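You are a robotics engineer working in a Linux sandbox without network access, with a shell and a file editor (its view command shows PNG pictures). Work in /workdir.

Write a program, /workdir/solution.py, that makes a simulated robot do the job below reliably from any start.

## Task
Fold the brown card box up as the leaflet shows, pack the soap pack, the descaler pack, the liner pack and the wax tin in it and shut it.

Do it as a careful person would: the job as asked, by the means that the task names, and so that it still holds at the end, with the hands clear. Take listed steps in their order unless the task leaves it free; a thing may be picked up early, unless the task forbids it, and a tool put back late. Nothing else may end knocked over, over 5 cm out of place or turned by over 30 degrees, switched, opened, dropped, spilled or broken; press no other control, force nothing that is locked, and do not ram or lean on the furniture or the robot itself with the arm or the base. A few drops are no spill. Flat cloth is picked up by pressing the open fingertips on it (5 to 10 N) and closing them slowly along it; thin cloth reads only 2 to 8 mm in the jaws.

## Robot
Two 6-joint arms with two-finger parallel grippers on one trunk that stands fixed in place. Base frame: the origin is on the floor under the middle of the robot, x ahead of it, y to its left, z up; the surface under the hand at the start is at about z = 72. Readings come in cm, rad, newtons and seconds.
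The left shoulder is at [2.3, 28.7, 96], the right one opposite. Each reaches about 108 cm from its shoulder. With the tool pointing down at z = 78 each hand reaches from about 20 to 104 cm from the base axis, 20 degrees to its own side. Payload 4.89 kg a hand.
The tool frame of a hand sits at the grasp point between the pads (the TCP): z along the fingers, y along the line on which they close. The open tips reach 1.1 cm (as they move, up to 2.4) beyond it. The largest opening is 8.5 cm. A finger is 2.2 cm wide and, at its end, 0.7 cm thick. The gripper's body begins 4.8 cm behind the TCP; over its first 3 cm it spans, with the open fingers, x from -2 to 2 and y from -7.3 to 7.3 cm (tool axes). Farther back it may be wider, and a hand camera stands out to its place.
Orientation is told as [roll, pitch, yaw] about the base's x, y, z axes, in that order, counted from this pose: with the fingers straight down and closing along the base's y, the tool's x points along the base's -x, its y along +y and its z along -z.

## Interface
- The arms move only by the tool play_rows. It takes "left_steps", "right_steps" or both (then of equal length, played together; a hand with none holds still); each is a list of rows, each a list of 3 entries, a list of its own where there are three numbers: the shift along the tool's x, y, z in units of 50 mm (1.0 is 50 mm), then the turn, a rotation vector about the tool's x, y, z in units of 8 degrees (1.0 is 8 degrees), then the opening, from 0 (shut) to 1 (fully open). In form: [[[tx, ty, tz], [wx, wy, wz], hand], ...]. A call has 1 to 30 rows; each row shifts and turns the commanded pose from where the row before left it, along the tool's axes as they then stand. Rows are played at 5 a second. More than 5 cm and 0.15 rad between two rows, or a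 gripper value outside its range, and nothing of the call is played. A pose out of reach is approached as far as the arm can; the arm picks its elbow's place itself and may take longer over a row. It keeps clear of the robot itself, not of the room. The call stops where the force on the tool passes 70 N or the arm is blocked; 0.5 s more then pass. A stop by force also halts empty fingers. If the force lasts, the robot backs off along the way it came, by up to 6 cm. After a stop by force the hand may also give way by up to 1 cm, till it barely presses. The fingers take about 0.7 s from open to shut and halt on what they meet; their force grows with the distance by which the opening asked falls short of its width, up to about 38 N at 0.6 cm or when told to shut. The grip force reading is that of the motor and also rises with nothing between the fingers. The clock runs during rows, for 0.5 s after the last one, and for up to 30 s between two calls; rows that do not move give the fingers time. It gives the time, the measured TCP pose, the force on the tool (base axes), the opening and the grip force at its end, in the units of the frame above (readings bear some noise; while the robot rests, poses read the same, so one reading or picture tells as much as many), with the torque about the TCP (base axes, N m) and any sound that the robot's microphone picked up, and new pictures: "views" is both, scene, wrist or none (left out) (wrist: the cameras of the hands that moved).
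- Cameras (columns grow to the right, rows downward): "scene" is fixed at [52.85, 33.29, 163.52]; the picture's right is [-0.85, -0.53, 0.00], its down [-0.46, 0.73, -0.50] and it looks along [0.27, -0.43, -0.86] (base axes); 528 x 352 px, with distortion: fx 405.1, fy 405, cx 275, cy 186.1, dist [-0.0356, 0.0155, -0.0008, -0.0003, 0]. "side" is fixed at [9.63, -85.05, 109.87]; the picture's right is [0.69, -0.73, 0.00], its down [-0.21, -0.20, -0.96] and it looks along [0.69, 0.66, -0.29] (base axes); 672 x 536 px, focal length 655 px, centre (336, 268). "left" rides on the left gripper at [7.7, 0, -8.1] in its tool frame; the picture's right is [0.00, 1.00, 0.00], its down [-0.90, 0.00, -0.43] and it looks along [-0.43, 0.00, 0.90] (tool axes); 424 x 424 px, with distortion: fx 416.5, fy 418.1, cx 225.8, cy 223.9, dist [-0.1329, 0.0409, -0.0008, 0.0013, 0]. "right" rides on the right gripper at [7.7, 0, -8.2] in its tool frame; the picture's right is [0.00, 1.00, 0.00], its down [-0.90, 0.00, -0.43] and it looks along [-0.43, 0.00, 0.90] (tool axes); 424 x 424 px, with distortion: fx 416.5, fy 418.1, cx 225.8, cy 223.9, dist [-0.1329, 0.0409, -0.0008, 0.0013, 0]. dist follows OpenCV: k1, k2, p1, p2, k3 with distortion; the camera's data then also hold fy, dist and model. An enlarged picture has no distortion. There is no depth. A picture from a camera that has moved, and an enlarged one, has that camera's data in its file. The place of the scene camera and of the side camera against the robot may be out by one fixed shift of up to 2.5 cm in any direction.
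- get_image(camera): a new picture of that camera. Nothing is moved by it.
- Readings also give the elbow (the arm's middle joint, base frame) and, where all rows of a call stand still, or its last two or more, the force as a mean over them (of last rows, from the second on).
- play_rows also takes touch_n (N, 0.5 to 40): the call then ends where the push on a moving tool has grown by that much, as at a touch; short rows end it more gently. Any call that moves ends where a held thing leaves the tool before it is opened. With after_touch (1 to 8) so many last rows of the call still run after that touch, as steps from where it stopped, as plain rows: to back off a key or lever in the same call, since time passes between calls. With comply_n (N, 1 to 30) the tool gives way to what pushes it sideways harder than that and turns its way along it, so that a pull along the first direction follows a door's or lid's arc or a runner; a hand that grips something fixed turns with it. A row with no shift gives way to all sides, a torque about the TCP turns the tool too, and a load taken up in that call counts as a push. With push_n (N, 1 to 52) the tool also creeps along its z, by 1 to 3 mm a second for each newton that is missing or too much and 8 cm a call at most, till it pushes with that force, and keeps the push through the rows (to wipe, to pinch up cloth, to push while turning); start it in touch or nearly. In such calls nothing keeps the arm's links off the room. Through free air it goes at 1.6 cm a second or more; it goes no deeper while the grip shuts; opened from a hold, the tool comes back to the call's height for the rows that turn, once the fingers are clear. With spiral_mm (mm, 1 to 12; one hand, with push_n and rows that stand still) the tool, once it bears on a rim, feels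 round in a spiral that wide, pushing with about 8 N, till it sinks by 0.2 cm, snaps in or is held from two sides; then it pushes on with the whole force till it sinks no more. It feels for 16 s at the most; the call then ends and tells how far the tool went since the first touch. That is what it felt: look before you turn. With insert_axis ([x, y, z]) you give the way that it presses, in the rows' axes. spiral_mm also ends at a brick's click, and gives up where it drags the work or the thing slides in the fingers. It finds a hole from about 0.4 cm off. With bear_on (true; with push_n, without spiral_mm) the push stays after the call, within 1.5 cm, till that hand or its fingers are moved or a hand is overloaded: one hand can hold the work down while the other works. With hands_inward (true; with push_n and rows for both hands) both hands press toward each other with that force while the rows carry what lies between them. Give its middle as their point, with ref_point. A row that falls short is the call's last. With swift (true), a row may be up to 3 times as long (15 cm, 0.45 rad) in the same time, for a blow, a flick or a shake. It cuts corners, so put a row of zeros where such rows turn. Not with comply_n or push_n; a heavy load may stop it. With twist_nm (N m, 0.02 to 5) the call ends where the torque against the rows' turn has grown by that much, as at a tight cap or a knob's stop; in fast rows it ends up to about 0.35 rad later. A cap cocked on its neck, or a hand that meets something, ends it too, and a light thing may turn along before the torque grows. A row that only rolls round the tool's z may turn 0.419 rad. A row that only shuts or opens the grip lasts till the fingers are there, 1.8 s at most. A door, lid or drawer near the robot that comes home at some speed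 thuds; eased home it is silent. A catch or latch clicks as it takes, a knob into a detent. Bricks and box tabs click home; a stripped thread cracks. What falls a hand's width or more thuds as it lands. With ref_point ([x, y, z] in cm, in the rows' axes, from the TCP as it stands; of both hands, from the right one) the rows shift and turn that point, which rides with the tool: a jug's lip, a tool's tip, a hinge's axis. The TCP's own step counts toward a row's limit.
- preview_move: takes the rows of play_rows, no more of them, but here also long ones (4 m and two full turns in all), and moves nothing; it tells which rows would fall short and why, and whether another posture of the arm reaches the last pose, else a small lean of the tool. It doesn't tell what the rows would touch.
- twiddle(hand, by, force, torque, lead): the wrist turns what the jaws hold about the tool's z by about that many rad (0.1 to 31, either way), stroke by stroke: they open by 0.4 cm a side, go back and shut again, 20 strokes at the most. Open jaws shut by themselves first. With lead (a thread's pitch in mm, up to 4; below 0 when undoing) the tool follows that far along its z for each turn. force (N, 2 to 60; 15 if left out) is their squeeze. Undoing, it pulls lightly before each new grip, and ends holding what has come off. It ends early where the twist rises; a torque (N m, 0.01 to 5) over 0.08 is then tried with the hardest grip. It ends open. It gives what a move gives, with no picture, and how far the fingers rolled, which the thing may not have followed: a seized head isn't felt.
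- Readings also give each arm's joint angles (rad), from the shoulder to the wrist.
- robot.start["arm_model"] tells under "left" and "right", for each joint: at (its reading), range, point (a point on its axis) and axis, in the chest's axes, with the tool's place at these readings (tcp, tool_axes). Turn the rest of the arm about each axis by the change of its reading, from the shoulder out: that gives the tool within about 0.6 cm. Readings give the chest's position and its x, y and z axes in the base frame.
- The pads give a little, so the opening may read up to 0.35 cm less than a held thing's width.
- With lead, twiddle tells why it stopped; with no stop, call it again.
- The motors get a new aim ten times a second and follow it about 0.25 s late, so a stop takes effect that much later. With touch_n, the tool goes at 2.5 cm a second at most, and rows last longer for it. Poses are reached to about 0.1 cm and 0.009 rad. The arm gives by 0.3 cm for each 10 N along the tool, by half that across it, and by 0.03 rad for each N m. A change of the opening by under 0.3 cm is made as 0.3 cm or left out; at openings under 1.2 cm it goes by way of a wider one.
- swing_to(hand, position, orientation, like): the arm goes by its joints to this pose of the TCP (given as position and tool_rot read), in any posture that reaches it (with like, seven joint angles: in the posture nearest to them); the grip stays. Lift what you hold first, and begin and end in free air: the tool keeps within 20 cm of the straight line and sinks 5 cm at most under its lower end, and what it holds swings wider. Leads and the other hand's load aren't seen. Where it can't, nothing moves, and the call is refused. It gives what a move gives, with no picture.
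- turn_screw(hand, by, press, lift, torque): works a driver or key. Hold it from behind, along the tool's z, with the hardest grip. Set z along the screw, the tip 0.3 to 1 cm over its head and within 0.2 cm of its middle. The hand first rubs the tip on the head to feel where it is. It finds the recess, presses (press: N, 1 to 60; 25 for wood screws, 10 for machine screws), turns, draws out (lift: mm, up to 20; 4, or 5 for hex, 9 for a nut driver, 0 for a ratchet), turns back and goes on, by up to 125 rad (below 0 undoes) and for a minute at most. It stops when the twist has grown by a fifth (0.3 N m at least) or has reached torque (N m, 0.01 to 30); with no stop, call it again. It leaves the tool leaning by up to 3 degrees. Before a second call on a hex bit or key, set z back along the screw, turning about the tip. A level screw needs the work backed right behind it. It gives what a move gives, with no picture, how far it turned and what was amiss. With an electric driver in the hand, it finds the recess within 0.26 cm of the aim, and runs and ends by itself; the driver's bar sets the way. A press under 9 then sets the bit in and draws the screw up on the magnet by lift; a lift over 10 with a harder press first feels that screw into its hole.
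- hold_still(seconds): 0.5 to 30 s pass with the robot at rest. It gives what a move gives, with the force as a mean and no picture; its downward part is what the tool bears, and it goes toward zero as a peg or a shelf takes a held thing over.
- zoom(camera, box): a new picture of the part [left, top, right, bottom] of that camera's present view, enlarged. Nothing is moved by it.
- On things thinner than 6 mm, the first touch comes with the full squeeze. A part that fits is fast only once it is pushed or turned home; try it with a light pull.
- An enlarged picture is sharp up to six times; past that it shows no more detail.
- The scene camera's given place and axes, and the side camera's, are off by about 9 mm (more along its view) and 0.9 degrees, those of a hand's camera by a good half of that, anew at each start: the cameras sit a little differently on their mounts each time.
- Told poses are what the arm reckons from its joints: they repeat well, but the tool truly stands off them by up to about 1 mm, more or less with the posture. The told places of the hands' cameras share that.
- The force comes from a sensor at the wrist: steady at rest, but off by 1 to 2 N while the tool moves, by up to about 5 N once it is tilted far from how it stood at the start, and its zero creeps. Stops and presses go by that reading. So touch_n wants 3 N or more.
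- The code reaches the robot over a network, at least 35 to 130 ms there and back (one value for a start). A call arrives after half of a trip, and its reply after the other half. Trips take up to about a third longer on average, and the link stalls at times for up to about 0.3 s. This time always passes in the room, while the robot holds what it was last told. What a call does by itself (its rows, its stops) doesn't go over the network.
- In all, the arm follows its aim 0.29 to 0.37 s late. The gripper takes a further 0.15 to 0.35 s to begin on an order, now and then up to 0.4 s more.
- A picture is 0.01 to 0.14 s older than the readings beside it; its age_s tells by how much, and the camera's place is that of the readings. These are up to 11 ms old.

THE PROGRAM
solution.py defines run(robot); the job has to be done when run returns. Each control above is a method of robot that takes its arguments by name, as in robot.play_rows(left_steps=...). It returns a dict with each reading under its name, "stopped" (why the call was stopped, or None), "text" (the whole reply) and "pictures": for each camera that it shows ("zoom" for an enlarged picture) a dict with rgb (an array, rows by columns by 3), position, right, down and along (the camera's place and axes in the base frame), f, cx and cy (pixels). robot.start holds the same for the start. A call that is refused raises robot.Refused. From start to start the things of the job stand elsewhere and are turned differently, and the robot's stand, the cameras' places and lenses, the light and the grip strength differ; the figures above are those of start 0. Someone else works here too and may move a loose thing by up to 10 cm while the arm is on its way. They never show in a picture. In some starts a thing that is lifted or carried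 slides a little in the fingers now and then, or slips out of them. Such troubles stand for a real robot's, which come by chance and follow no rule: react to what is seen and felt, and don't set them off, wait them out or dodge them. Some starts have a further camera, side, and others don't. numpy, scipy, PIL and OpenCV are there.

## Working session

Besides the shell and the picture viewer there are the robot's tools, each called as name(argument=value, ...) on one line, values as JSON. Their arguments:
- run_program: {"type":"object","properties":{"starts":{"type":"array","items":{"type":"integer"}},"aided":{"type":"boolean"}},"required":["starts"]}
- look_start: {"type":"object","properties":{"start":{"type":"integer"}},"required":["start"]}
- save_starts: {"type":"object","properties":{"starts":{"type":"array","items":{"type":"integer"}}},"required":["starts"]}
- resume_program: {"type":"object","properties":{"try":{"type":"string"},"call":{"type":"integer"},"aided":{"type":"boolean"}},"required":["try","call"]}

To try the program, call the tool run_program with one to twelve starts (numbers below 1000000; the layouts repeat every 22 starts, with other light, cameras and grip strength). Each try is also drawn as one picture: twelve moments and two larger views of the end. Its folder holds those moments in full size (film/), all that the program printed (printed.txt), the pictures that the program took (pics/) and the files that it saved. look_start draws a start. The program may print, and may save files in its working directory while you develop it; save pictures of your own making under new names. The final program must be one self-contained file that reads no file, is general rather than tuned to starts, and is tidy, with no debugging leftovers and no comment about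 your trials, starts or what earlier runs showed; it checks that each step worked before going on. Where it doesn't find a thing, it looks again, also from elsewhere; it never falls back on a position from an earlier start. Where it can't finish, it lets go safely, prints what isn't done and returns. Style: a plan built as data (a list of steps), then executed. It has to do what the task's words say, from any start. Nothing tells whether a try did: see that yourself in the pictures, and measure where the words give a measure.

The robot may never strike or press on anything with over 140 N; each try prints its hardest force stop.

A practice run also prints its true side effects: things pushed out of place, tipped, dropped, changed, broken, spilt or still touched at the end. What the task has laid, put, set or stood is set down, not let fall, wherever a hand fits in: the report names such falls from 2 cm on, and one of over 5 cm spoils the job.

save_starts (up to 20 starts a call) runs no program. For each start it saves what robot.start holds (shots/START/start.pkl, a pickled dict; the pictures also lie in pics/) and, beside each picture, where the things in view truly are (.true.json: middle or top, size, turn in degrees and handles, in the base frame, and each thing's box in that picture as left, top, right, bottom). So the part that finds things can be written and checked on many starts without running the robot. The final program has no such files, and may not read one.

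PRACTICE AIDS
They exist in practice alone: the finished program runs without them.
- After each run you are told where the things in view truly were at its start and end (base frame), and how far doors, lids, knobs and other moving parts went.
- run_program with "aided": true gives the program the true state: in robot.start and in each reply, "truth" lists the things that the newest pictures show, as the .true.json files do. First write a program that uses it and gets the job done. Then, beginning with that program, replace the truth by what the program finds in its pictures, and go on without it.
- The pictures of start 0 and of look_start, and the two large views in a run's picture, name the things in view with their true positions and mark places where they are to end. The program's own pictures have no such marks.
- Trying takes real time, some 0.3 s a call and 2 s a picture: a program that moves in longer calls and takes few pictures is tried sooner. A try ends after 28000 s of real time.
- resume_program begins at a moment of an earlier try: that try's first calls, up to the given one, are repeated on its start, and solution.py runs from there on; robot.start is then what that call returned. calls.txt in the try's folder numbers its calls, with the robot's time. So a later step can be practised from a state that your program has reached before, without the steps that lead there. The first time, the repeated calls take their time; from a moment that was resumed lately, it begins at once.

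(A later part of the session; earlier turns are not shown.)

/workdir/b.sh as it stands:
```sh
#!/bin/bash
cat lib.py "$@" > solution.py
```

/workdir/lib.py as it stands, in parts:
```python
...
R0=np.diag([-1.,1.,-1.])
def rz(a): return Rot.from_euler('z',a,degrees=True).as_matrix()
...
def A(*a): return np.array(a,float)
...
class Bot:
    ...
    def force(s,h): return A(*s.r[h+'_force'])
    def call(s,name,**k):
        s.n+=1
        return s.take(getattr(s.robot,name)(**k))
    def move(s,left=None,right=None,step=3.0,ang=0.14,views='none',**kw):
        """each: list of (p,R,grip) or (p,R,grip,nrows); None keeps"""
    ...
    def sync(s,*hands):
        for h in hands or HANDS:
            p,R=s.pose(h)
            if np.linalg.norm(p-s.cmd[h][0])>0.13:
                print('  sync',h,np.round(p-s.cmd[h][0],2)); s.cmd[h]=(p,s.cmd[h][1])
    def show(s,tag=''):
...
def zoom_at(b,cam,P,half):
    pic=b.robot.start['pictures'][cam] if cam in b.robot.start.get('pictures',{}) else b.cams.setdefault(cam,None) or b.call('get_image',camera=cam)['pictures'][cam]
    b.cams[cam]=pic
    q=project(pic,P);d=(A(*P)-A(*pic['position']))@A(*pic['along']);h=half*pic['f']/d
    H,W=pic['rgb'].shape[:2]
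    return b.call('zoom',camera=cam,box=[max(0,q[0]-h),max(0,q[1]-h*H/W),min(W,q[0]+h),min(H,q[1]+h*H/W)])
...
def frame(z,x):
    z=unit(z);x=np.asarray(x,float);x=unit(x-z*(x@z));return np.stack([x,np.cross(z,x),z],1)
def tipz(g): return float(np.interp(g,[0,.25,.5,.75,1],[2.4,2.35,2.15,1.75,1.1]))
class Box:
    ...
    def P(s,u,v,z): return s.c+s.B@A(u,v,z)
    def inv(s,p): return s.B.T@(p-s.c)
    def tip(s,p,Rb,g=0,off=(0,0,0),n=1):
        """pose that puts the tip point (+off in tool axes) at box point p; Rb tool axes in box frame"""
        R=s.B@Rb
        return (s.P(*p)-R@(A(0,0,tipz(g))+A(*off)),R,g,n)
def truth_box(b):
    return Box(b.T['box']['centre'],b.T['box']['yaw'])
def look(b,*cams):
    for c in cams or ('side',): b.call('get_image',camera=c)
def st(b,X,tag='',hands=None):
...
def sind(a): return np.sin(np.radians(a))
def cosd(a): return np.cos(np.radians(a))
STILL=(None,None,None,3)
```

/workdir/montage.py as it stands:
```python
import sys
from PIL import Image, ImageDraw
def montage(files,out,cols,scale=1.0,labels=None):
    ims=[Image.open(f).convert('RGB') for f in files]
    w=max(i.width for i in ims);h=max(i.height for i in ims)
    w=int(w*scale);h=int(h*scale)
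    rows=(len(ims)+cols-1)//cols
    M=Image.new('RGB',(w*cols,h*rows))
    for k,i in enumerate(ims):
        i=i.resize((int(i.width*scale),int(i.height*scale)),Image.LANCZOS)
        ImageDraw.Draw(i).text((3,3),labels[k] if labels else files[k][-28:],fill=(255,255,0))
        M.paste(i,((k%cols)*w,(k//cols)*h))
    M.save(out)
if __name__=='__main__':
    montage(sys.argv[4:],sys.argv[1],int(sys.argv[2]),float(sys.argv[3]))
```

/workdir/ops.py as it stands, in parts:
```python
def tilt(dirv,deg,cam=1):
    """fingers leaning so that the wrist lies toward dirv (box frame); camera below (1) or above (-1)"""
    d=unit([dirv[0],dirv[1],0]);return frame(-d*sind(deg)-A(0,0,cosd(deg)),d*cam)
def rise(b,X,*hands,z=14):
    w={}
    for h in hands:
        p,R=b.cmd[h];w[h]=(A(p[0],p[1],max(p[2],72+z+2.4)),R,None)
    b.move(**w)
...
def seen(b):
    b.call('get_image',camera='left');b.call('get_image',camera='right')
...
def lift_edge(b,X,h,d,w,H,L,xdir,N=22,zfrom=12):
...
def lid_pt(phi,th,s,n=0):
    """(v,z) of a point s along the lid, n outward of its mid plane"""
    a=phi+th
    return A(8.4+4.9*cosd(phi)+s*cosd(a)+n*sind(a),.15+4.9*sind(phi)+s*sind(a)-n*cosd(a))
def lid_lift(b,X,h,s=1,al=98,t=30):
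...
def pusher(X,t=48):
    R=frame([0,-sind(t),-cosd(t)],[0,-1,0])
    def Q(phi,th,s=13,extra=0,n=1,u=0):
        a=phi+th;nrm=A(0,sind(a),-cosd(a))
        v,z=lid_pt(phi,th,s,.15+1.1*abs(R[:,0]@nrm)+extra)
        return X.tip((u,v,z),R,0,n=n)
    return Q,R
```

resume_program(try="033_start5", call=189, aided=true)

```text
start 5: the program ran to its end; ended at 455 s after 41 calls; force stops 0; side effects: refill box lid is still touched; picture: runs/037_start5/film.png
truly, at the start (base frame, cm): brown card box middle [74.7, -9.5, 72.1], turned 164.0 degrees; soap pack middle [77.5, 20.5, 73.0], turned -8.0 degrees; brown card box inside top [74.7, -9.6, 72.3], turned 164.0 degrees; descaler pack middle [76.7, 40.3, 72.9], turned 112.0 degrees; liner pack middle [92.8, 26.4, 73.0], turned -61.0 degrees; wax tin middle [63.1, 17.7, 72.9], turned -90.0 degrees; brown card box right side middle [64.0, -6.5, 72.1], turned to 0.0 degrees (shut 90.0, open 0.0); brown card box right back ear middle [61.1, -16.9, 72.1], turned to 0.0 degrees (shut 90.0, open 0.0); brown card box right front ear middle [67.0, 4.1, 72.1], turned to -0.0 degrees (shut 90.0, open 0.0); lift rod middle [73.5, 54.7, 82.8], turned -90.0 degrees; brown card box back wall middle [71.8, -20.0, 72.1], turned to -0.0 degrees (shut 90.0, open 0.0); brown card box right lid wing middle [59.2, -27.5, 72.1], turned to 0.0 degrees (shut 90.0, open 0.0); yellow tray middle [54.6, 57.0, 73.4], turned -90.0 degrees; brown card box front wall middle [77.7, 1.0, 72.1], turned to -0.0 degrees (shut 90.0, open 0.0); brown card box wall top middle [78.4, 3.7, 72.1], turned to -0.0 degrees (shut 90.0, open 0.0); brown card box lid middle [69.0, -29.9, 72.1], turned to 0.0 degrees (shut 90.0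, open 0.0)
truly, at the end (base frame, cm): brown card box middle [61.9, -9.2, 72.2], turned -178.0 degrees; soap pack middle [77.5, 20.5, 73.0], turned -8.0 degrees; descaler pack middle [76.7, 40.3, 72.9], turned 112.0 degrees; liner pack middle [92.8, 26.4, 73.0], turned -61.0 degrees; wax tin middle [63.1, 17.7, 72.9], turned -90.0 degrees; brown card box lid middle [61.9, -10.4, 79.6], turned to 75.4 degrees (shut 90.0, open 0.0); brown card box lid flap middle [61.7, -2.8, 80.1], turned to 103.0 degrees (shut 90.0, open 0.0); brown card box wall top middle [61.6, -1.1, 77.1], turned to 81.2 degrees (shut 90.0, open 0.0); brown card box right lid wing middle [53.7, -9.8, 77.9], turned to 90.8 degrees (shut 90.0, open 0.0); brown card box left lid wing middle [69.9, -9.3, 77.9], turned to 96.2 degrees (shut 90.0, open 0.0); brown card box inner wall middle [61.6, -1.5, 74.7], turned to 97.8 degrees (shut 90.0, open 0.0); brown card box front wall middle [61.6, -0.7, 74.6], turned to 89.5 degrees (shut 90.0, open 0.0); brown card box right side middle [53.2, -9.5, 74.6], turned to 89.6 degrees (shut 90.0, open 0.0); brown card box left side middle [70.5, -8.9, 74.6], turned to 89.6 degrees (shut 90.0, open 0.0); brown card box back wall middle [62.2, -17.8, 74.6], turned to 85.9 degrees (shut 90.0, open 0.0); brown card box right back ear middle [56.2, -17.3, 74.6], turned to 92.9 degrees (shut 90.0, open 0.0)
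truly, parts that move: brown card box right side turns from 90 (shut) to 0 (open) degrees: 0 at the start, 0 to 89.6 on the way, 89.6 at the end; brown card box right back ear turns from 90 (shut) to 0 (open) degrees: 0 at the start, 0 to 96.4 on the way, 92.9 at the end; brown card box right front ear turns from 90 (shut) to 0 (open) degrees: -0 at the start, -0 to -0 on the way, -0 at the end; brown card box back wall turns from 90 (shut) to 0 (open) degrees: -0 at the start, -0.1 to 90.7 on the way, 85.9 at the end; brown card box right lid wing turns from 90 (shut) to 0 (open) degrees: 0 at the start, 0 to 98.3 on the way, 90.8 at the end; brown card box front wall turns from 90 (shut) to 0 (open) degrees: -0 at the start, -0 to 90.5 on the way, 89.5 at the end; brown card box wall top turns from 90 (shut) to 0 (open) degrees: -0 at the start, -0 to 81.3 on the way, 81.2 at the end; brown card box lid turns from 90 (shut) to 0 (open) degrees: 0 at the start, -0.9 to 91.1 on the way, 75.4 at the end
[4] held |r [-0.  30.7 14. ] F[1 1 0] g=0.0 fw=90 iw=98 lbe=97 llw=96 ls=89 lf=103 rbe=96 rlw=91 rs=89 wt=81 [0.  0.  0.2] -178.0 0
[6] pinched |r [ 7.9 24.4  2.1] F[2 0 0] g=0.28 rlw=98 [0.  0.  0.2] -178.0 0
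[8] lifted |r [ 7.9 14.9 15.2] F[0 4 0] g=0.28 bw=55 l=4 [-0.1  0.   0.3] -178.0 1
[10] rel |r [ 6.9 21.4 18.1] F[0 0 0] g=4.0 l=-1 rlw=91 [-0.1  0.   0.2] -178.0 0
  sync right [-0.09 -0.01  0.1 ]
[11] under |r [ 0.1 26.   1.5] F[ 0  0 -2] g=0.0 bw=18 [-0.1  0.   0.2] -178.0 0
[13] 60 |r [-0.  -2.6 12. ] F[ 0  0 -1] g=0.0 bw=91 l=59 [-0.2  0.   0.2] -178.0 0
[14] holder off |r [-0.1 -2.6 12. ] F[ 0  0 -1] g=0.0  [-0.2 -0.2  0.1] -178.0 0
[16] 90 70 |r [-0.1 -3.6 10.2] F[ 0  0 -1] g=0.0 l=68 [-0.2 -0.4  0.1] -178.0 0
[18] 90 75 |r [-0.1 -4.   9.2] F[ 0  0 -1] g=0.0 l=73 [-0.2 -0.5  0.1] -178.0 0
[20] 90 78 |r [-0.1 -4.1  8.5] F[ 0  0 -1] g=0.0 l=76 [-0.2 -0.5  0.1] -178.0 0
[22] 90 83 |r [-0.1 -4.3  7.5] F[ 0  0 -1] g=0.0 l=82 [-0.2 -0.6  0.1] -178.0 0
[24] 90 88 |r [-0.1 -4.5  6.5] F[ 0 -1 -1] g=0.0 l=87 [-0.2 -0.6  0.1] -178.0 0
[26] 90 90 |r [-0.1 -4.6  6. ] F[1 0 0] g=0.0 l=89 [-0.3 -0.6  0.1] -178.0 0
[28] 90 92 |r [-0.1 -4.6  5.6] F[ 0 -1  0] g=0.0 l=91 [-0.3 -0.6  0.1] -178.0 0
[32] off |r [-0.1 -4.6  6.4] F[ 0 -1 -2] g=0.0 l=88 [-0.3 -0.6  0.1] -178.0 0
[34] off |r [-0.1 -4.6  6.6] F[ 0  0 -2] g=0.0  [-0.3 -0.6  0.1] -178.0 0
[36] off |r [-0.1 -4.6  7. ] F[ 1 -1 -2] g=0.0 l=85 [-0.3 -0.6  0.1] -178.0 0
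[38] off |r [-0.1 -4.7  8.1] F[ 0  0 -2] g=0.0 bw=88 l=82 [-0.3 -0.6  0.1] -178.0 0
[40] off |r [-0.1 -4.5 10. ] F[ 0  0 -2] g=0.0 bw=86 l=75 rbe=93 [-0.3 -0.6  0.2] -178.0 0
```

```bash
cd /workdir
sed -n '214,220p' runs/037_start5/calls.txt
cat > e1.py <<'EOF'
def run(robot):
    b=Bot(robot);seen(b);X=truth_box(b);b.watch=['right'];b.grip['left']=0;b.grip['right']=0
    p,R=b.cmd['right']
    for dz in (.3,.6,1,1.5):
        b.move(right=[(p-A(0,0,dz),R,0,2),STILL],step=.5,views='both');b.call('get_image',camera='side');st(b,X,f'{dz}')
    zoom_at(b,'side',X.P(0,0,4),14)
    for hold_s in (0,30,90):
        b.move(right=[(p,R,0,2)],step=1)
        for k in range(hold_s//30): b.call('hold_still',seconds=30)
        for dz in (1,3,5):
            b.move(right=[(p+A(0,0,dz),R,0,2),STILL],step=1,views='both');b.call('get_image',camera='side');st(b,X,f'up {dz} after {hold_s}')
    zoom_at(b,'side',X.P(0,0,4),14)
EOF
./b.sh ops.py e1.py
```

```text
214 443.8 s play_rows
215 443.9 s get_image
216 445.6 s play_rows
217 445.8 s get_image
218 445.9 s get_image
219 446.0 s zoom
220 447.6 s play_rows
```

resume_program(try="037_start5", call=217, aided=true)

```text
start 5: the program ran to its end; ended at 598 s after 37 calls; force stops 0; side effects: refill box lid is still touched; picture: runs/038_start5/film.png
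truly, at the start (base frame, cm): brown card box middle [74.7, -9.5, 72.1], turned 164.0 degrees; soap pack middle [77.5, 20.5, 73.0], turned -8.0 degrees; brown card box inside top [74.7, -9.6, 72.3], turned 164.0 degrees; descaler pack middle [76.7, 40.3, 72.9], turned 112.0 degrees; liner pack middle [92.8, 26.4, 73.0], turned -61.0 degrees; wax tin middle [63.1, 17.7, 72.9], turned -90.0 degrees; brown card box right side middle [64.0, -6.5, 72.1], turned to 0.0 degrees (shut 90.0, open 0.0); brown card box right back ear middle [61.1, -16.9, 72.1], turned to 0.0 degrees (shut 90.0, open 0.0); brown card box right front ear middle [67.0, 4.1, 72.1], turned to -0.0 degrees (shut 90.0, open 0.0); lift rod middle [73.5, 54.7, 82.8], turned -90.0 degrees; brown card box back wall middle [71.8, -20.0, 72.1], turned to -0.0 degrees (shut 90.0, open 0.0); brown card box right lid wing middle [59.2, -27.5, 72.1], turned to 0.0 degrees (shut 90.0, open 0.0); yellow tray middle [54.6, 57.0, 73.4], turned -90.0 degrees; brown card box front wall middle [77.7, 1.0, 72.1], turned to -0.0 degrees (shut 90.0, open 0.0); brown card box wall top middle [78.4, 3.7, 72.1], turned to -0.0 degrees (shut 90.0, open 0.0); brown card box lid middle [69.0, -29.9, 72.1], turned to 0.0 degrees (shut 90.0, open 0.0)
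truly, at the end (base frame, cm): brown card box middle [61.9, -9.2, 72.1], turned -178.0 degrees; soap pack middle [77.5, 20.5, 73.0], turned -8.0 degrees; descaler pack middle [76.7, 40.3, 72.9], turned 112.0 degrees; liner pack middle [92.8, 26.4, 73.0], turned -61.0 degrees; wax tin middle [63.1, 17.7, 72.9], turned -90.0 degrees; brown card box lid flap middle [61.7, -3.0, 80.6], turned to 102.9 degrees (shut 90.0, open 0.0); brown card box lid middle [61.9, -10.6, 79.8], turned to 74.3 degrees (shut 90.0, open 0.0); brown card box wall top middle [61.6, -1.1, 77.1], turned to 81.1 degrees (shut 90.0, open 0.0); brown card box right lid wing middle [53.7, -9.9, 78.1], turned to 90.7 degrees (shut 90.0, open 0.0); brown card box left lid wing middle [69.9, -9.4, 78.1], turned to 95.8 degrees (shut 90.0, open 0.0); brown card box inner wall middle [61.6, -1.5, 74.7], turned to 97.9 degrees (shut 90.0, open 0.0); brown card box front wall middle [61.6, -0.8, 74.6], turned to 89.5 degrees (shut 90.0, open 0.0); brown card box right side middle [53.2, -9.5, 74.6], turned to 89.8 degrees (shut 90.0, open 0.0); brown card box left side middle [70.5, -9.0, 74.6], turned to 89.8 degrees (shut 90.0, open 0.0); brown card box back wall middle [62.2, -17.8, 74.6], turned to 85.3 degrees (shut 90.0, open 0.0); brown card box right back ear middle [56.2, -17.5, 74.6], turned to 90.1 degrees (shut 90.0, open 0.0)
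truly, parts that move: brown card box right side turns from 90 (shut) to 0 (open) degrees: 0 at the start, 0 to 89.8 on the way, 89.8 at the end; brown card box right back ear turns from 90 (shut) to 0 (open) degrees: 0 at the start, 0 to 96.4 on the way, 90.1 at the end; brown card box right front ear turns from 90 (shut) to 0 (open) degrees: -0 at the start, -0 to -0 on the way, -0 at the end; brown card box back wall turns from 90 (shut) to 0 (open) degrees: -0 at the start, -0.1 to 90.8 on the way, 85.3 at the end; brown card box right lid wing turns from 90 (shut) to 0 (open) degrees: 0 at the start, 0 to 98.3 on the way, 90.7 at the end; brown card box front wall turns from 90 (shut) to 0 (open) degrees: -0 at the start, -0 to 90.5 on the way, 89.5 at the end; brown card box wall top turns from 90 (shut) to 0 (open) degrees: -0 at the start, -0 to 81.3 on the way, 81.1 at the end; brown card box lid turns from 90 (shut) to 0 (open) degrees: 0 at the start, -0.9 to 94.4 on the way, 74.3 at the end
[4] 0.3 |r [ 0.2 -4.   5.4] F[ 1 -1  3] g=0.0 bw=91 fw=90 iw=98 llw=96 ls=90 l=92 lf=103 rlw=91 rs=90 wt=81 [0.  0.  0.1] -178.0 0
[6] 0.6 |r [ 0.2 -4.   5.4] F[2 1 8] g=0.0  [0.  0.  0.1] -178.0 0
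[8] 1 |r [ 0.2 -4.   5.4] F[ 4  1 18] g=0.0  [0.  0.  0.1] -178.0 0
[10] 1.5 |r [ 0.2 -4.   5.4] F[ 7  1 28] g=0.0  [0.  0.  0.1] -178.0 0
[14] up 1 after 0 |r [ 0.2 -4.   6.6] F[ 0  0 -2] g=0.0 bw=90 l=87 rbe=96 [0.  0.  0.1] -178.0 0
[16] up 3 after 0 |r [ 0.2 -4.   8.6] F[ 0  0 -2] g=0.0 bw=87 l=81 rbe=94 [0.  0.  0.1] -178.0 0
[18] up 5 after 0 |r [ 0.2 -4.  10.6] F[ 0  0 -2] g=0.0 bw=85 l=74 rbe=91 [0.  0.  0.1] -178.0 0
[22] up 1 after 30 |r [ 0.2 -4.   6.6] F[ 0  0 -2] g=0.0 bw=88 l=90 [0.  0.  0.1] -178.0 0
[24] up 3 after 30 |r [ 0.2 -4.   8.6] F[ 0  0 -2] g=0.0 bw=86 l=81 [0.  0.  0.2] -178.0 0
[26] up 5 after 30 |r [ 0.2 -4.  10.6] F[ 0 -1 -2] g=0.0 bw=85 l=74 [0.  0.  0.1] -178.0 0
[32] up 1 after 90 |r [ 0.2 -4.   6.6] F[ 1  0 -1] g=0.0 bw=87 l=90 [0.  0.  0.1] -178.0 0
[34] up 3 after 90 |r [ 0.3 -4.   8.6] F[ 0  0 -2] g=0.0 l=82 [0.  0.  0.1] -178.0 0
[36] up 5 after 90 |r [ 0.3 -4.  10.5] F[ 0 -1 -2] g=0.0 bw=85 l=74 [0.  0.  0.1] -178.0 0
```

```bash
cd /workdir
cat >> ops.py <<'EOF'
def flap_pt(th,al,f,n=0):
    a=90+th+al
    return lid_pt(90,th,15.8)+A(f*cosd(a)+n*sind(a),f*sind(a)-n*cosd(a))
def tucker(X,t=20):
    R=frame([0,sind(t),-cosd(t)],[0,-1,0])
    def K(th,al,f=2,n=0,k=1):
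        v,z=flap_pt(th,al,f,.15+n)
        return X.tip((0,v,z),R,0,(-1.1,0,0),k)
    return K,R
EOF
cat > e1.py <<'EOF'
def run(robot):
    b=Bot(robot);seen(b);X=truth_box(b);b.watch=['right'];b.grip['left']=0;b.grip['right']=0
    p,R=b.cmd['left'];b.cmd['left']=(p-A(0,0,2.2),R)
    H,L,rc=29.1,4,2.7;h='right'
    P=lift_edge(b,X,h,(0,1),0,H,L,[1,0,0])
    b.move(**{h:[P(H+L-.4,1),P(H+.6*L,1.6),P(H+.35,rc)]},step=.6,views='wrist');st(b,X,'90')
    b.move(**{h:[P(H+L,rc),P(H+L+1,12)]},step=1.5,views='wrist');st(b,X,'rel')
    b.cmd['left']=(p,R)
    rise(b,X,'left','right');seen(b);X=truth_box(b);st(b,X,'end')
    R=tilt((0,-1),45,1);z0=5.2+1.1*sind(45)
    b.move(left=[X.tip((0,-7.4,15),R),X.tip((0,-7.4,z0+.6),R),STILL]);b.sync('left')
    b.move(left=X.tip((0,-7.4,z0-1.2),R),step=.4,views='wrist');st(b,X,'held')
    lid_lift(b,X,'right')
    Q,R=pusher(X)
    b.move(right=[X.tip((0,35,24),R),X.tip((0,35,1.4),R),X.tip((0,26,1.4),R),STILL],views='wrist');b.sync('right');st(b,X,'under')
    b.move(right=[Q(a,0) for a in range(20,91,5)]+[Q(90,a,11) for a in range(5,51,5)]+[STILL],step=1.5,views='both');st(b,X,'50')
    p,R=b.cmd['left'];b.move(left=[(p+A(0,0,1.8),R,None),(p+X.B@A(0,-10,3),R,None)],views='wrist');st(b,X,'holder off')
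    b.move(right=[Q(90,a,11) for a in (55,60)]+[STILL],step=1.5,views='both');look(b);st(b,X,'60')
    zoom_at(b,'side',X.P(0,0,6),18)
    K,R=tucker(X);b.watch=['left','right']
    b.move(left=[X.tip((0,-17,17),R),K(59,50,n=4),K(59,50,n=.8),STILL]);b.sync('left')
    b.move(left=[K(60,55,k=2),K(62,62,k=2),STILL],step=.5,views='both');look(b);st(b,X,'touch')
    Rb=frame([0,-sind(20),-cosd(20)],[0,-1,0]);Bk=lambda v,z,n=1:X.tip((0,v,z),Rb,0,(1.1,0,0),n)
    b.move(right=[Q(90,60,11,extra=2),Bk(11,12),Bk(10,3.5),Bk(9,3.5),STILL],step=2,views='both');look(b);st(b,X,'behind')
    zoom_at(b,'side',X.P(0,0,6),18)
    b.move(right=[Bk(8.55,3.5,3)],views='both');look(b);st(b,X,'backed')
    for th,al in ((64,75),(66,90),(68,104),(73,105),(78,103),(81,102)):
        b.move(left=[K(th,al,k=3),STILL],step=.4,views='both');look(b);st(b,X,f'{th} {al}')
    zoom_at(b,'side',X.P(0,0,6),18)
    b.move(left=[K(81,102,n=1.5,k=3),K(81,102,n=6),STILL],step=1,views='both');look(b);st(b,X,'left off')
    b.move(right=[Bk(11,3.5),Bk(11,12),Q(90,80,extra=2),Q(90,80),Q(90,86),Q(90,93),STILL],step=1.5,views='both');look(b);st(b,X,'pressed')
    b.move(right=[Q(90,90,extra=3),Q(90,90,extra=12),STILL],step=1.5,views='both');look(b);st(b,X,'off')
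    b.call('hold_still',seconds=30);look(b);st(b,X,'30 s')
    zoom_at(b,'side',X.P(0,0,6),18)
EOF
./b.sh ops.py e1.py
```

```text
(no output)
```

resume_program(try="031_start5", call=172, aided=true)

```text
start 5: the program ran to its end; ended at 486 s after 60 calls; force stops 0; side effects: refill box lid is still touched; picture: runs/039_start5/film.png
truly, at the start (base frame, cm): brown card box middle [74.7, -9.5, 72.1], turned 164.0 degrees; soap pack middle [77.5, 20.5, 73.0], turned -8.0 degrees; brown card box inside top [74.7, -9.6, 72.3], turned 164.0 degrees; descaler pack middle [76.7, 40.3, 72.9], turned 112.0 degrees; liner pack middle [92.8, 26.4, 73.0], turned -61.0 degrees; wax tin middle [63.1, 17.7, 72.9], turned -90.0 degrees; brown card box right side middle [64.0, -6.5, 72.1], turned to 0.0 degrees (shut 90.0, open 0.0); brown card box right back ear middle [61.1, -16.9, 72.1], turned to 0.0 degrees (shut 90.0, open 0.0); brown card box right front ear middle [67.0, 4.1, 72.1], turned to -0.0 degrees (shut 90.0, open 0.0); lift rod middle [73.5, 54.7, 82.8], turned -90.0 degrees; brown card box back wall middle [71.8, -20.0, 72.1], turned to -0.0 degrees (shut 90.0, open 0.0); brown card box right lid wing middle [59.2, -27.5, 72.1], turned to 0.0 degrees (shut 90.0, open 0.0); yellow tray middle [54.6, 57.0, 73.4], turned -90.0 degrees; brown card box front wall middle [77.7, 1.0, 72.1], turned to -0.0 degrees (shut 90.0, open 0.0); brown card box wall top middle [78.4, 3.7, 72.1], turned to -0.0 degrees (shut 90.0, open 0.0); brown card box lid middle [69.0, -29.9, 72.1], turned to 0.0 degrees (shut 90.0, open 0.0)
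truly, at the end (base frame, cm): brown card box middle [61.0, 8.0, 72.5], turned -179.0 degrees; soap pack middle [77.5, 20.5, 73.0], turned -8.0 degrees; brown card box inside top [61.0, 7.9, 72.7], turned -179.0 degrees; descaler pack middle [76.7, 40.3, 72.9], turned 112.0 degrees; liner pack middle [92.8, 26.4, 73.0], turned -61.0 degrees; wax tin middle [63.1, 19.4, 72.9], turned -91.0 degrees; brown card box lid flap middle [61.2, -3.4, 94.4], turned to 46.6 degrees (shut 90.0, open 0.0); brown card box lid middle [61.2, -3.7, 85.0], turned to 23.2 degrees (shut 90.0, open 0.0); brown card box back wall middle [61.2, -1.6, 75.1], turned to 57.3 degrees (shut 90.0, open 0.0); brown card box right back ear middle [55.2, 0.3, 75.4], turned to 95.8 degrees (shut 90.0, open 0.0); brown card box left back ear middle [67.1, 0.5, 75.4], turned to 96.0 degrees (shut 90.0, open 0.0); brown card box right side middle [52.4, 8.0, 75.0], turned to 89.8 degrees (shut 90.0, open 0.0); brown card box left side middle [69.7, 8.3, 75.0], turned to 89.8 degrees (shut 90.0, open 0.0); brown card box left lid wing middle [69.2, -1.8, 85.6], turned to 96.1 degrees (shut 90.0, open 0.0); brown card box wall top middle [60.8, 16.4, 77.0], turned to 93.4 degrees (shut 90.0, open 0.0); brown card box inner wall middle [60.9, 15.9, 74.6], turned to 85.7 degrees (shut 90.0, open 0.0)
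truly, parts that move: brown card box right side turns from 90 (shut) to 0 (open) degrees: 0 at the start, 0 to 89.8 on the way, 89.8 at the end; brown card box right back ear turns from 90 (shut) to 0 (open) degrees: 0 at the start, 0 to 96.4 on the way, 95.8 at the end; brown card box right front ear turns from 90 (shut) to 0 (open) degrees: -0 at the start, -0 to -0 on the way, -0 at the end; brown card box back wall turns from 90 (shut) to 0 (open) degrees: -0 at the start, -0.2 to 90.7 on the way, 57.3 at the end; brown card box right lid wing turns from 90 (shut) to 0 (open) degrees: 0 at the start, 0 to 98.4 on the way, 90.8 at the end; brown card box front wall turns from 90 (shut) to 0 (open) degrees: -0 at the start, -0 to 89.8 on the way, 89.4 at the end; brown card box wall top turns from 90 (shut) to 0 (open) degrees: -0 at the start, -0 to 95.1 on the way, 93.4 at the end; brown card box lid turns from 90 (shut) to 0 (open) degrees: 0 at the start, -1 to 47.8 on the way, 23.2 at the end
7 12.1] F[0 0 0] g=0.0 lf=47 [0.  0.  0.2] -178.0 0
[14] end |r [-0.  34.7 14. ] F[ 0  0 -1] g=0.0  [0.  0.  0.2] -178.0 0
  sync left [-0.01 -0.09 -0.57]
[16] held |r [ 0.  34.7 14.1] F[ 0  1 -1] g=0.0 fw=90 iw=91 wt=89 [0.  0.  0.2] -178.0 0
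  sync right [-0.02  0.04  0.14]
[18] pinched |r [ 7.8 24.5  2.2] F[ 3 -1  4] g=0.28 iw=86 rlw=98 wt=95 [-0.1  0.   0.2] -178.0 0
[20] lifted |r [ 7.7 14.9 15.2] F[0 4 0] g=0.28 bw=54 l=6 [-0.2 -0.1  0.3] -178.0 1
[22] rel |r [ 6.8 21.4 18.1] F[ 0  1 -1] g=4.0 l=-1 rlw=91 [-0.2 -0.1  0.2] -178.0 0
[23] under |r [ 0.  26.   1.4] F[ 0  0 -2] g=0.0 bw=17 [-0.2 -0.1  0.2] -178.0 0
[25] 50 |r [-0.1  0.3 12.5] F[ 1  0 -1] g=0.0 bw=91 l=48 [-0.3 -0.1  0.2] -178.0 0
[26] holder off |r [-0.2  0.3 12.4] F[ 0  0 -1] g=0.0 bw=83 l=35 wt=94 [-0.1 -5.2  0.1] -177.0 0
[28] 60 |r [-0.1 -0.8 11. ] F[ 0  0 -1] g=0.0 bw=89 l=36 [-0.1 -5.5  0.1] -177.0 0
  sync left [ 0.   -0.12 -1.09]
[33] touch |l [ 0.  -8.4 11.1] F[ 0  1 -1] g=0.0 |r [-0.1 -0.8 11. ] F[ 0 -1 -2] g=0.0 bw=59 l=26 [ -0.1 -13.4   0.2] -178.0 0
[35] behind |l [ 0.  -8.4 11.1] F[ 0  1 -1] g=0.0 |r [-0.  10.   3.1] F[ 0  1 -1] g=0.0 bw=44 l=21 [ -0.1 -13.4   0.1] -178.0 0
[38] backed |l [ 0.  -8.4 11.1] F[ 0  1 -1] g=0.0 |r [-0.1  9.7  3.1] F[ 0  1 -1] g=0.0 bw=45 [ -0.1 -13.4   0.1] -178.0 0
[40] 64 75 |l [ 0.  -8.3 10.2] F[ 0  0 -1] g=0.0 |r [-0.1  9.7  3.1] F[ 0  1 -1] g=0.0  [ -0.1 -13.4   0.2] -178.0 0
[42] 66 90 |l [-0.  -8.1  9.3] F[ 0  0 -1] g=0.0 |r [-0.1  9.7  3.1] F[ 0  1 -1] g=0.0  [ -0.1 -13.4   0.1] -178.0 0
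[44] 68 104 |l [ 0.1 -7.8  8.6] F[ 0  0 -1] g=0.0 |r [-0.1  9.7  3.1] F[ 0  1 -1] g=0.0  [ -0.1 -13.4   0.2] -178.0 0
[46] 73 105 |l [ 0.  -8.   7.2] F[ 0  1 -2] g=0.0 |r [-0.1  9.7  3.1] F[ 0  1 -1] g=0.0  [ -0.1 -13.4   0.1] -178.0 0
[48] 78 103 |l [ 0.  -8.4  6. ] F[ 0  1 -1] g=0.0 |r [-0.1  9.7  3.1] F[ 0  1 -1] g=0.0  [ -0.1 -13.4   0.1] -178.0 0
[50] 81 102 |l [ 0.1 -8.4  5.1] F[ 0  0 -1] g=0.0 |r [-0.1  9.7  3.1] F[ 0  1 -1] g=0.0  [ -0.1 -13.4   0.2] -178.0 0
[53] left off |l [  0.1 -14.4   4.9] F[-1  0 -1] g=0.0 |r [-0.1  9.7  3.1] F[ 0  1 -1] g=0.0  [ -0.1 -13.4   0.1] -178.0 0
[55] pressed |l [  0.1 -14.4   4.9] F[ 0  0 -1] g=0.0 |r [-0.1 -4.5  5.3] F[ 0 -1 -1] g=0.0 bw=55 l=23 [ -0.1 -17.1   0.2] -178.0 0
[57] off |l [  0.1 -14.4   4.9] F[ 0  0 -1] g=0.0 |r [-0.1 -4.5 17.9] F[ 0  0 -2] g=0.0 bw=57 [ -0.  -17.8   0.6] -179.0 3
[59] 30 s |l [  0.1 -14.4   4.9] F[ 0  0 -1] g=0.0 |r [-0.1 -4.5 17.9] F[ 0  0 -2] g=0.0  [ -0.  -17.8   0.5] -179.0 3
```

```bash
cd /workdir
sed -n '184,188p' runs/039_start5/calls.txt
cat >> ops.py <<'EOF'
ITEMS=[('wax tin',5.4,(3.1,4.0),0),('descaler pack',4.2,(-3.4,3.4),90),('soap pack',4.5,(3.2,-2.9),0),('liner pack',4.4,(-3.2,-2.8),0)]
def wrap(a,mid=0,per=360): return (a-mid+per/2)%per-per/2+mid
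def pack(b,X,h,name,w,at,turn):
    t=b.T[name];c=A(*t['centre'])
    y1=wrap(X.yaw+90+turn,-35,180);y0=y1 if 'tin' in name else wrap(t['yaw'],-35,180)
    G=lambda p,z,yaw,gap,n=1:(A(p[0],p[1],72+z+tipz(w/8.5)),rz(yaw)@R0,gap/8.5,n)
    b.move(**{h:[G(c,10,y0,w+2.5),G(c,3,y0,w+2.5),STILL]});b.sync(h)
    b.move(**{h:[G(c,.7,y0,w+2.5),G(c,.7,y0,w+.6,4)]},step=1.5)
    f0=A(*b.call('hold_still',seconds=1)[h+'_mean force'])
    b.move(**{h:[G(c,.7,y0,w-.3,5),G(c,9,y0,w-.3),STILL]})
    f1=A(*b.call('hold_still',seconds=1)[h+'_mean force']);print(name,'weight',f1-f0,b.r[h+'_finger_gap'],b.r[h+'_gripper_force'])
    p=X.P(*at,0)
    b.move(**{h:[G(p,9,y1,w-.3),G(p,4,y1,w-.3),STILL]});b.sync(h)
    b.move(**{h:[G(p,1.05,y1,w-.3),STILL]},step=.6,views='wrist');st(b,X,'down',[h])
    b.move(**{h:[G(p,1.05,y1,w+.6,5)]},views='wrist');st(b,X,'open',[h])
    b.move(**{h:[G(p,3,y1,w+.6,3),G(p,12,y1,w+.6)]},views='both');print(name,np.round(X.inv(A(*b.T[name]['centre'])),1))
EOF
cat > e1.py <<'EOF'
def run(robot):
    b=Bot(robot);seen(b);look(b,'scene');X=truth_box(b);b.watch=['right'];b.grip['left']=0;b.grip['right']=0
    for it in ITEMS: pack(b,X,'left',*it)
    b.move(left=X.tip((-5,-12,16),b.cmd['left'][1]@np.eye(3) if 0 else X.B.T@b.cmd['left'][1],0),views='both');X=truth_box(b)
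    R=frame(tilt((-1,-.6),30)[:,2],[0,-1,0]);z0=5.1+.65*sind(30)
    b.move(left=[X.tip((-8.2,-7.6,15),R),X.tip((-8.2,-7.6,z0+1.2),R),STILL]);b.sync('left')
    b.move(left=X.tip((-8.2,-7.6,z0-1),R),step=.4,views='wrist');st(b,X,'held',['left'])
    zoom_at(b,'side',X.P(0,0,4),14)
    lid_lift(b,X,'right')
    Q,R=pusher(X)
    b.move(right=[X.tip((0,35,24),R),X.tip((0,35,1.4),R),X.tip((0,26,1.4),R),STILL],views='wrist');b.sync('right');st(b,X,'under')
    b.move(right=[Q(a,0) for a in range(20,91,5)]+[Q(90,a,11) for a in range(5,51,5)]+[STILL],step=1.5,views='both');st(b,X,'50')
    b.move(right=[Q(90,a,11) for a in (55,60,65,70,72)]+[STILL],step=1.5,views='both');look(b);st(b,X,'70')
    zoom_at(b,'side',X.P(0,0,6),18)
    p,R=b.cmd['left'];b.move(left=[(p+A(0,0,1.8),R,None),(p+X.B@A(-3,-6,4),R,None)],views='wrist');look(b);st(b,X,'holder off')
    K,R=tucker(X);b.watch=['left','right']
    b.move(left=[X.tip((-5,-16,15),R),K(70,47,n=4),K(70,47,n=.8),STILL]);b.sync('left')
    b.move(left=[K(70,52,k=2),K(70,60,k=2),STILL],step=.5,views='both');look(b);st(b,X,'touch')
    Rb=frame([0,-sind(20),-cosd(20)],[0,-1,0]);Bk=lambda v,z,n=1:X.tip((0,v,z),Rb,0,(1.1,0,0),n)
    b.move(right=[Q(90,70,11,extra=2),Bk(11,10),Bk(10,3.5),Bk(9.2,3.5),STILL],step=2,views='both');look(b);st(b,X,'behind')
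    zoom_at(b,'side',X.P(0,0,6),18)
    b.move(right=[Bk(8.55,3.5,3)],views='both');look(b);st(b,X,'backed')
    for th,al in ((70,75),(70,90),(70,104),(74,105),(78,103),(81,102)):
        b.move(left=[K(th,al,k=3),STILL],step=.4,views='both');look(b);st(b,X,f'{th} {al}')
    zoom_at(b,'side',X.P(0,0,6),18)
    b.move(left=[K(81,102,n=1.5,k=3),K(81,102,n=6),STILL],step=1,views='both');look(b);st(b,X,'left off')
    b.move(right=[Bk(11,3.5),Bk(11,12),Q(90,80,extra=2),Q(90,80),Q(90,86),Q(90,93),STILL],step=1.5,views='both');look(b);st(b,X,'pressed')
    b.move(right=[Q(90,90,extra=3),Q(90,90,extra=12),STILL],step=1.5,views='both');look(b);st(b,X,'off')
    b.call('hold_still',seconds=30);look(b);st(b,X,'30 s')
    zoom_at(b,'side',X.P(0,0,6),18)
EOF
python3 - <<'EOF'
s=open('/workdir/lib.py').read()
s=s.replace("""            if np.linalg.norm(p-s.cmd[h][0])>0.13:
""","""            if np.linalg.norm(s.force(h))>6: print('  NO SYNC, force',s.force(h))
            elif np.linalg.norm(p-s.cmd[h][0])>0.13:
""")
open('/workdir/lib.py','w').write(s)
EOF
./b.sh ops.py e1.py
```

```text
184 376.0 s play_rows
185 376.1 s get_image
186 376.2 s get_image
187 380.0 s play_rows
188 381.5 s play_rows
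```

resume_program(try="039_start5", call=186, aided=true)

```text
start 5: the program ran to its end; ended at 590 s after 88 calls; force stops 0; side effects: refill box flap is still touched; picture: runs/040_start5/film.png
truly, at the start (base frame, cm): brown card box middle [74.7, -9.5, 72.1], turned 164.0 degrees; soap pack middle [77.5, 20.5, 73.0], turned -8.0 degrees; brown card box inside top [74.7, -9.6, 72.3], turned 164.0 degrees; descaler pack middle [76.7, 40.3, 72.9], turned 112.0 degrees; liner pack middle [92.8, 26.4, 73.0], turned -61.0 degrees; wax tin middle [63.1, 17.7, 72.9], turned -90.0 degrees; brown card box right side middle [64.0, -6.5, 72.1], turned to 0.0 degrees (shut 90.0, open 0.0); brown card box right back ear middle [61.1, -16.9, 72.1], turned to 0.0 degrees (shut 90.0, open 0.0); brown card box right front ear middle [67.0, 4.1, 72.1], turned to -0.0 degrees (shut 90.0, open 0.0); lift rod middle [73.5, 54.7, 82.8], turned -90.0 degrees; brown card box back wall middle [71.8, -20.0, 72.1], turned to -0.0 degrees (shut 90.0, open 0.0); brown card box right lid wing middle [59.2, -27.5, 72.1], turned to 0.0 degrees (shut 90.0, open 0.0); yellow tray middle [54.6, 57.0, 73.4], turned -90.0 degrees; brown card box front wall middle [77.7, 1.0, 72.1], turned to -0.0 degrees (shut 90.0, open 0.0); brown card box wall top middle [78.4, 3.7, 72.1], turned to -0.0 degrees (shut 90.0, open 0.0); brown card box lid middle [69.0, -29.9, 72.1], turned to 0.0 degrees (shut 90.0, open 0.0)
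truly, at the end (base frame, cm): brown card box middle [61.5, -6.0, 72.1], turned -178.0 degrees; soap pack middle [58.2, -3.5, 73.3], turned -87.0 degrees; descaler pack middle [65.0, -9.5, 73.2], turned -178.0 degrees; liner pack middle [94.2, 33.2, 73.0], turned -60.0 degrees; wax tin middle [58.5, -10.4, 73.2], turned -90.0 degrees; brown card box lid flap middle [61.4, -4.4, 90.5], turned to -21.1 degrees (shut 90.0, open 0.0); brown card box wall top middle [61.2, 2.1, 77.1], turned to 81.1 degrees (shut 90.0, open 0.0); brown card box front wall middle [61.2, 2.4, 74.6], turned to 89.5 degrees (shut 90.0, open 0.0); brown card box inner wall middle [61.2, 1.7, 74.7], turned to 98.0 degrees (shut 90.0, open 0.0); brown card box lid middle [61.7, -10.4, 82.7], turned to 57.7 degrees (shut 90.0, open 0.0); brown card box left lid wing middle [69.7, -8.5, 81.7], turned to 94.7 degrees (shut 90.0, open 0.0); brown card box right lid wing middle [53.4, -9.1, 81.7], turned to 89.5 degrees (shut 90.0, open 0.0); brown card box right side middle [52.8, -6.4, 74.6], turned to 89.4 degrees (shut 90.0, open 0.0); brown card box left side middle [70.2, -5.7, 74.6], turned to 89.4 degrees (shut 90.0, open 0.0); brown card box back wall middle [61.9, -15.1, 74.5], turned to 74.5 degrees (shut 90.0, open 0.0); brown card box right back ear middle [55.9, -14.3, 74.6], turned to 89.2 degrees (shut 90.0, open 0.0)
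truly, parts that move: brown card box right side turns from 90 (shut) to 0 (open) degrees: 0 at the start, 0 to 89.4 on the way, 89.4 at the end; brown card box right back ear turns from 90 (shut) to 0 (open) degrees: 0 at the start, 0 to 96.4 on the way, 89.2 at the end; brown card box right front ear turns from 90 (shut) to 0 (open) degrees: -0 at the start, -0 to 89.7 on the way, 89.7 at the end; brown card box back wall turns from 90 (shut) to 0 (open) degrees: -0 at the start, -0.1 to 90.7 on the way, 74.5 at the end; brown card box right lid wing turns from 90 (shut) to 0 (open) degrees: 0 at the start, 0 to 97.7 on the way, 89.5 at the end; brown card box front wall turns from 90 (shut) to 0 (open) degrees: -0 at the start, -0 to 89.5 on the way, 89.5 at the end; brown card box wall top turns from 90 (shut) to 0 (open) degrees: -0 at the start, -0 to 81.3 on the way, 81.1 at the end; brown card box lid turns from 90 (shut) to 0 (open) degrees: 0 at the start, -1.1 to 92.7 on the way, 57.7 at the end
3 -2.8  1. ] F[0 0 0] g=4.12 rfe=90 [0.  0.  0.1] -178.0 0
[38] open |l [-3.3 -2.8  1.2] F[0 0 0] g=5.04  [0.  0.  0.1] -178.0 0
liner pack [-34.1 -41.8   1. ]
  sync left [ 0.11  0.01 -0.07]
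[42] held |l [-8.2 -7.5  5.4] F[ 4 -2 20] g=0.0 lfe=90 [0.  0.  0.2] -178.0 0
[46] pinched |r [ 7.8 24.6  2. ] F[ 0 -2  0] g=0.28 rlw=98 [-0.1  0.   0.2] -178.0 0
[48] lifted |r [ 7.9 14.9 15.1] F[2 4 0] g=0.32 l=4 [-0.  -0.1  0.3] -178.0 1
[50] rel |r [ 6.9 21.5 18.1] F[0 1 0] g=4.0 l=-1 rlw=91 [-0.1  0.   0.2] -178.0 0
  sync right [-0.02 -0.12  0.09]
[51] under |r [ 0.  26.1  1.5] F[ 0  0 -2] g=0.0  [-0.1  0.   0.2] -178.0 0
[53] 50 |r [-0.   0.2 12.3] F[0 0 0] g=0.0 bw=91 l=49 [-0.1 -0.1  0.2] -178.0 0
[55] 70 |r [-0.  -1.8  9. ] F[ 0  1 -1] g=0.0 l=72 [-0.1 -0.1  0.2] -178.0 0
[58] holder off |r [-0.  -1.8  9. ] F[ 1  0 -1] g=0.0  [-0.1 -0.1  0.1] -178.0 0
[61] touch |l [ 0.1 -9.1  9. ] F[ 0  0 -1] g=0.0 |r [-0.  -1.8  9. ] F[ 1  0 -1] g=0.0  [-0.1 -0.1  0.1] -178.0 0
[63] behind |l [ 0.1 -9.1  9. ] F[ 0  0 -1] g=0.0 |r [-0.1 10.3  3. ] F[ 1  1 -1] g=0.0  [-0.1 -0.1  0.1] -178.0 0
[66] backed |l [ 0.1 -9.1  9. ] F[ 0  1 -1] g=0.0 |r [-0.   9.6  3. ] F[ 0  1 -1] g=0.0  [-0.1 -0.1  0.1] -178.0 0
[68] 70 75 |l [ 0.1 -8.7  8.6] F[ 0 -1  0] g=0.0 |r [-0.   9.6  3. ] F[ 0  2 -1] g=0.0 bw=88 l=76 lf=50 [-0.1 -0.1  0.1] -178.0 0
[70] 70 90 |l [ 0.1 -8.3  8.3] F[ 0 -1 -1] g=0.0 |r [-0.   9.6  3. ] F[ 0  3 -1] g=0.0 l=79 [-0.1 -0.1  0.1] -178.0 0
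[72] 70 104 |l [ 0.1 -7.8  8.2] F[ 1 -3  0] g=0.0 |r [-0.   9.7  3. ] F[ 0  4 -1] g=0.0 l=81 lf=48 rbe=91 [-0.1 -0.1  0.1] -178.0 0
[74] 74 105 |l [ 0.1 -7.9  7.1] F[ 0  1 -1] g=0.0 |r [-0.   9.6  3. ] F[ 0  0 -1] g=0.0 bw=88 l=84 rbe=89 [-0.1 -0.1  0.1] -178.0 0
[76] 78 103 |l [ 0.1 -8.1  6.1] F[ 0 -1  0] g=0.0 |r [-0.   9.6  3. ] F[ 0  0 -1] g=0.0 l=87 lf=39 [-0.1 -0.1  0.1] -178.0 0
[78] 81 102 |l [ 0.  -8.1  5.7] F[1 1 9] g=0.0 |r [-0.   9.6  3. ] F[ 0  0 -1] g=0.0 l=88 lf=23 [-0.1 -0.1  0.1] -178.0 0
[81] left off |l [  0.1 -14.2   4.9] F[ 0  1 -1] g=0.0 |r [-0.   9.6  3. ] F[ 0  1 -1] g=0.0 bw=62 lbe=89 l=54 [-0.1 -1.9  0.1] -178.0 0
[83] pressed |l [  0.  -14.3   5. ] F[ 0 -3  1] g=0.0 |r [-0.1 -4.5  5.7] F[ 1  2 12] g=0.0 bw=89 llw=95 l=93 lf=-70 rlw=90 [-0.1 -5.4  0.1] -177.0 0
[85] off |l [  0.1 -14.2   4.9] F[ 0  0 -1] g=0.0 |r [-0.  -4.6 17.8] F[ 1  0 -2] g=0.0 bw=74 l=58 lf=-21 [-0.  -3.8  0.1] -178.0 0
[87] 30 s |l [  0.1 -14.2   4.9] F[ 0  0 -1] g=0.0 |r [-0.  -4.6 17.8] F[ 0  0 -2] g=0.0  [-0.  -3.8  0.1] -178.0 0
```

```bash
cd /workdir; head -18 runs/040_start5/printed.txt | cut -c1-200; python3 montage.py v/a.png 3 0.66 $(ls runs/040_start5/pics/*zoom.png)
```

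```text
wax tin weight [-0.05 -0.38 -0.64] 5.36 19.6
[10] down |l [3.2 4.  1.1] F[-1  0  0] g=5.36 fw=90 iw=98 lbe=97 llw=96 ls=89 lf=47 rbe=96 rlw=91 rs=89 wt=81 [0.  0.  0.2] -178.0 0
[11] open |l [3.2 4.  1.2] F[-1  0  0] g=6.03  [0.  0.  0.2] -178.0 0
wax tin [3.2 4.  1.3]
  sync left [-0.15  0.06  0.04]
descaler pack weight [ 0.29 -0.22 -0.79] 4.16 7.0
[19] down |l [-3.5  3.5  1.1] F[0 0 0] g=4.16  [0.  0.  0.1] -178.0 0
[20] open |l [-3.5  3.5  1.2] F[0 0 0] g=4.84  [0.  0.  0.1] -178.0 0
descaler pack [-3.4  3.4  1.2]
soap pack weight [-0.11 -0.14 -1.02] 4.48 18.9
[28] down |l [ 3.2 -2.9  1.1] F[ 0  0 -1] g=4.48  [0.  0.  0.1] -178.0 0
[29] open |l [ 3.2 -2.9  1.2] F[0 0 0] g=5.12  [0.  0.  0.1] -178.0 0
soap pack [ 3.2 -2.9  1.3]
liner pack weight [ 0.29 -0.03 -0.49] 4.12 0.1
[37] down |l [-3.3 -2.8  1. ] F[0 0 0] g=4.12 rfe=90 [0.  0.  0.1] -178.0 0
[38] open |l [-3.3 -2.8  1.2] F[0 0 0] g=5.04  [0.  0.  0.1] -178.0 0
liner pack [-34.1 -41.8   1. ]
  sync left [ 0.11  0.01 -0.07]
```

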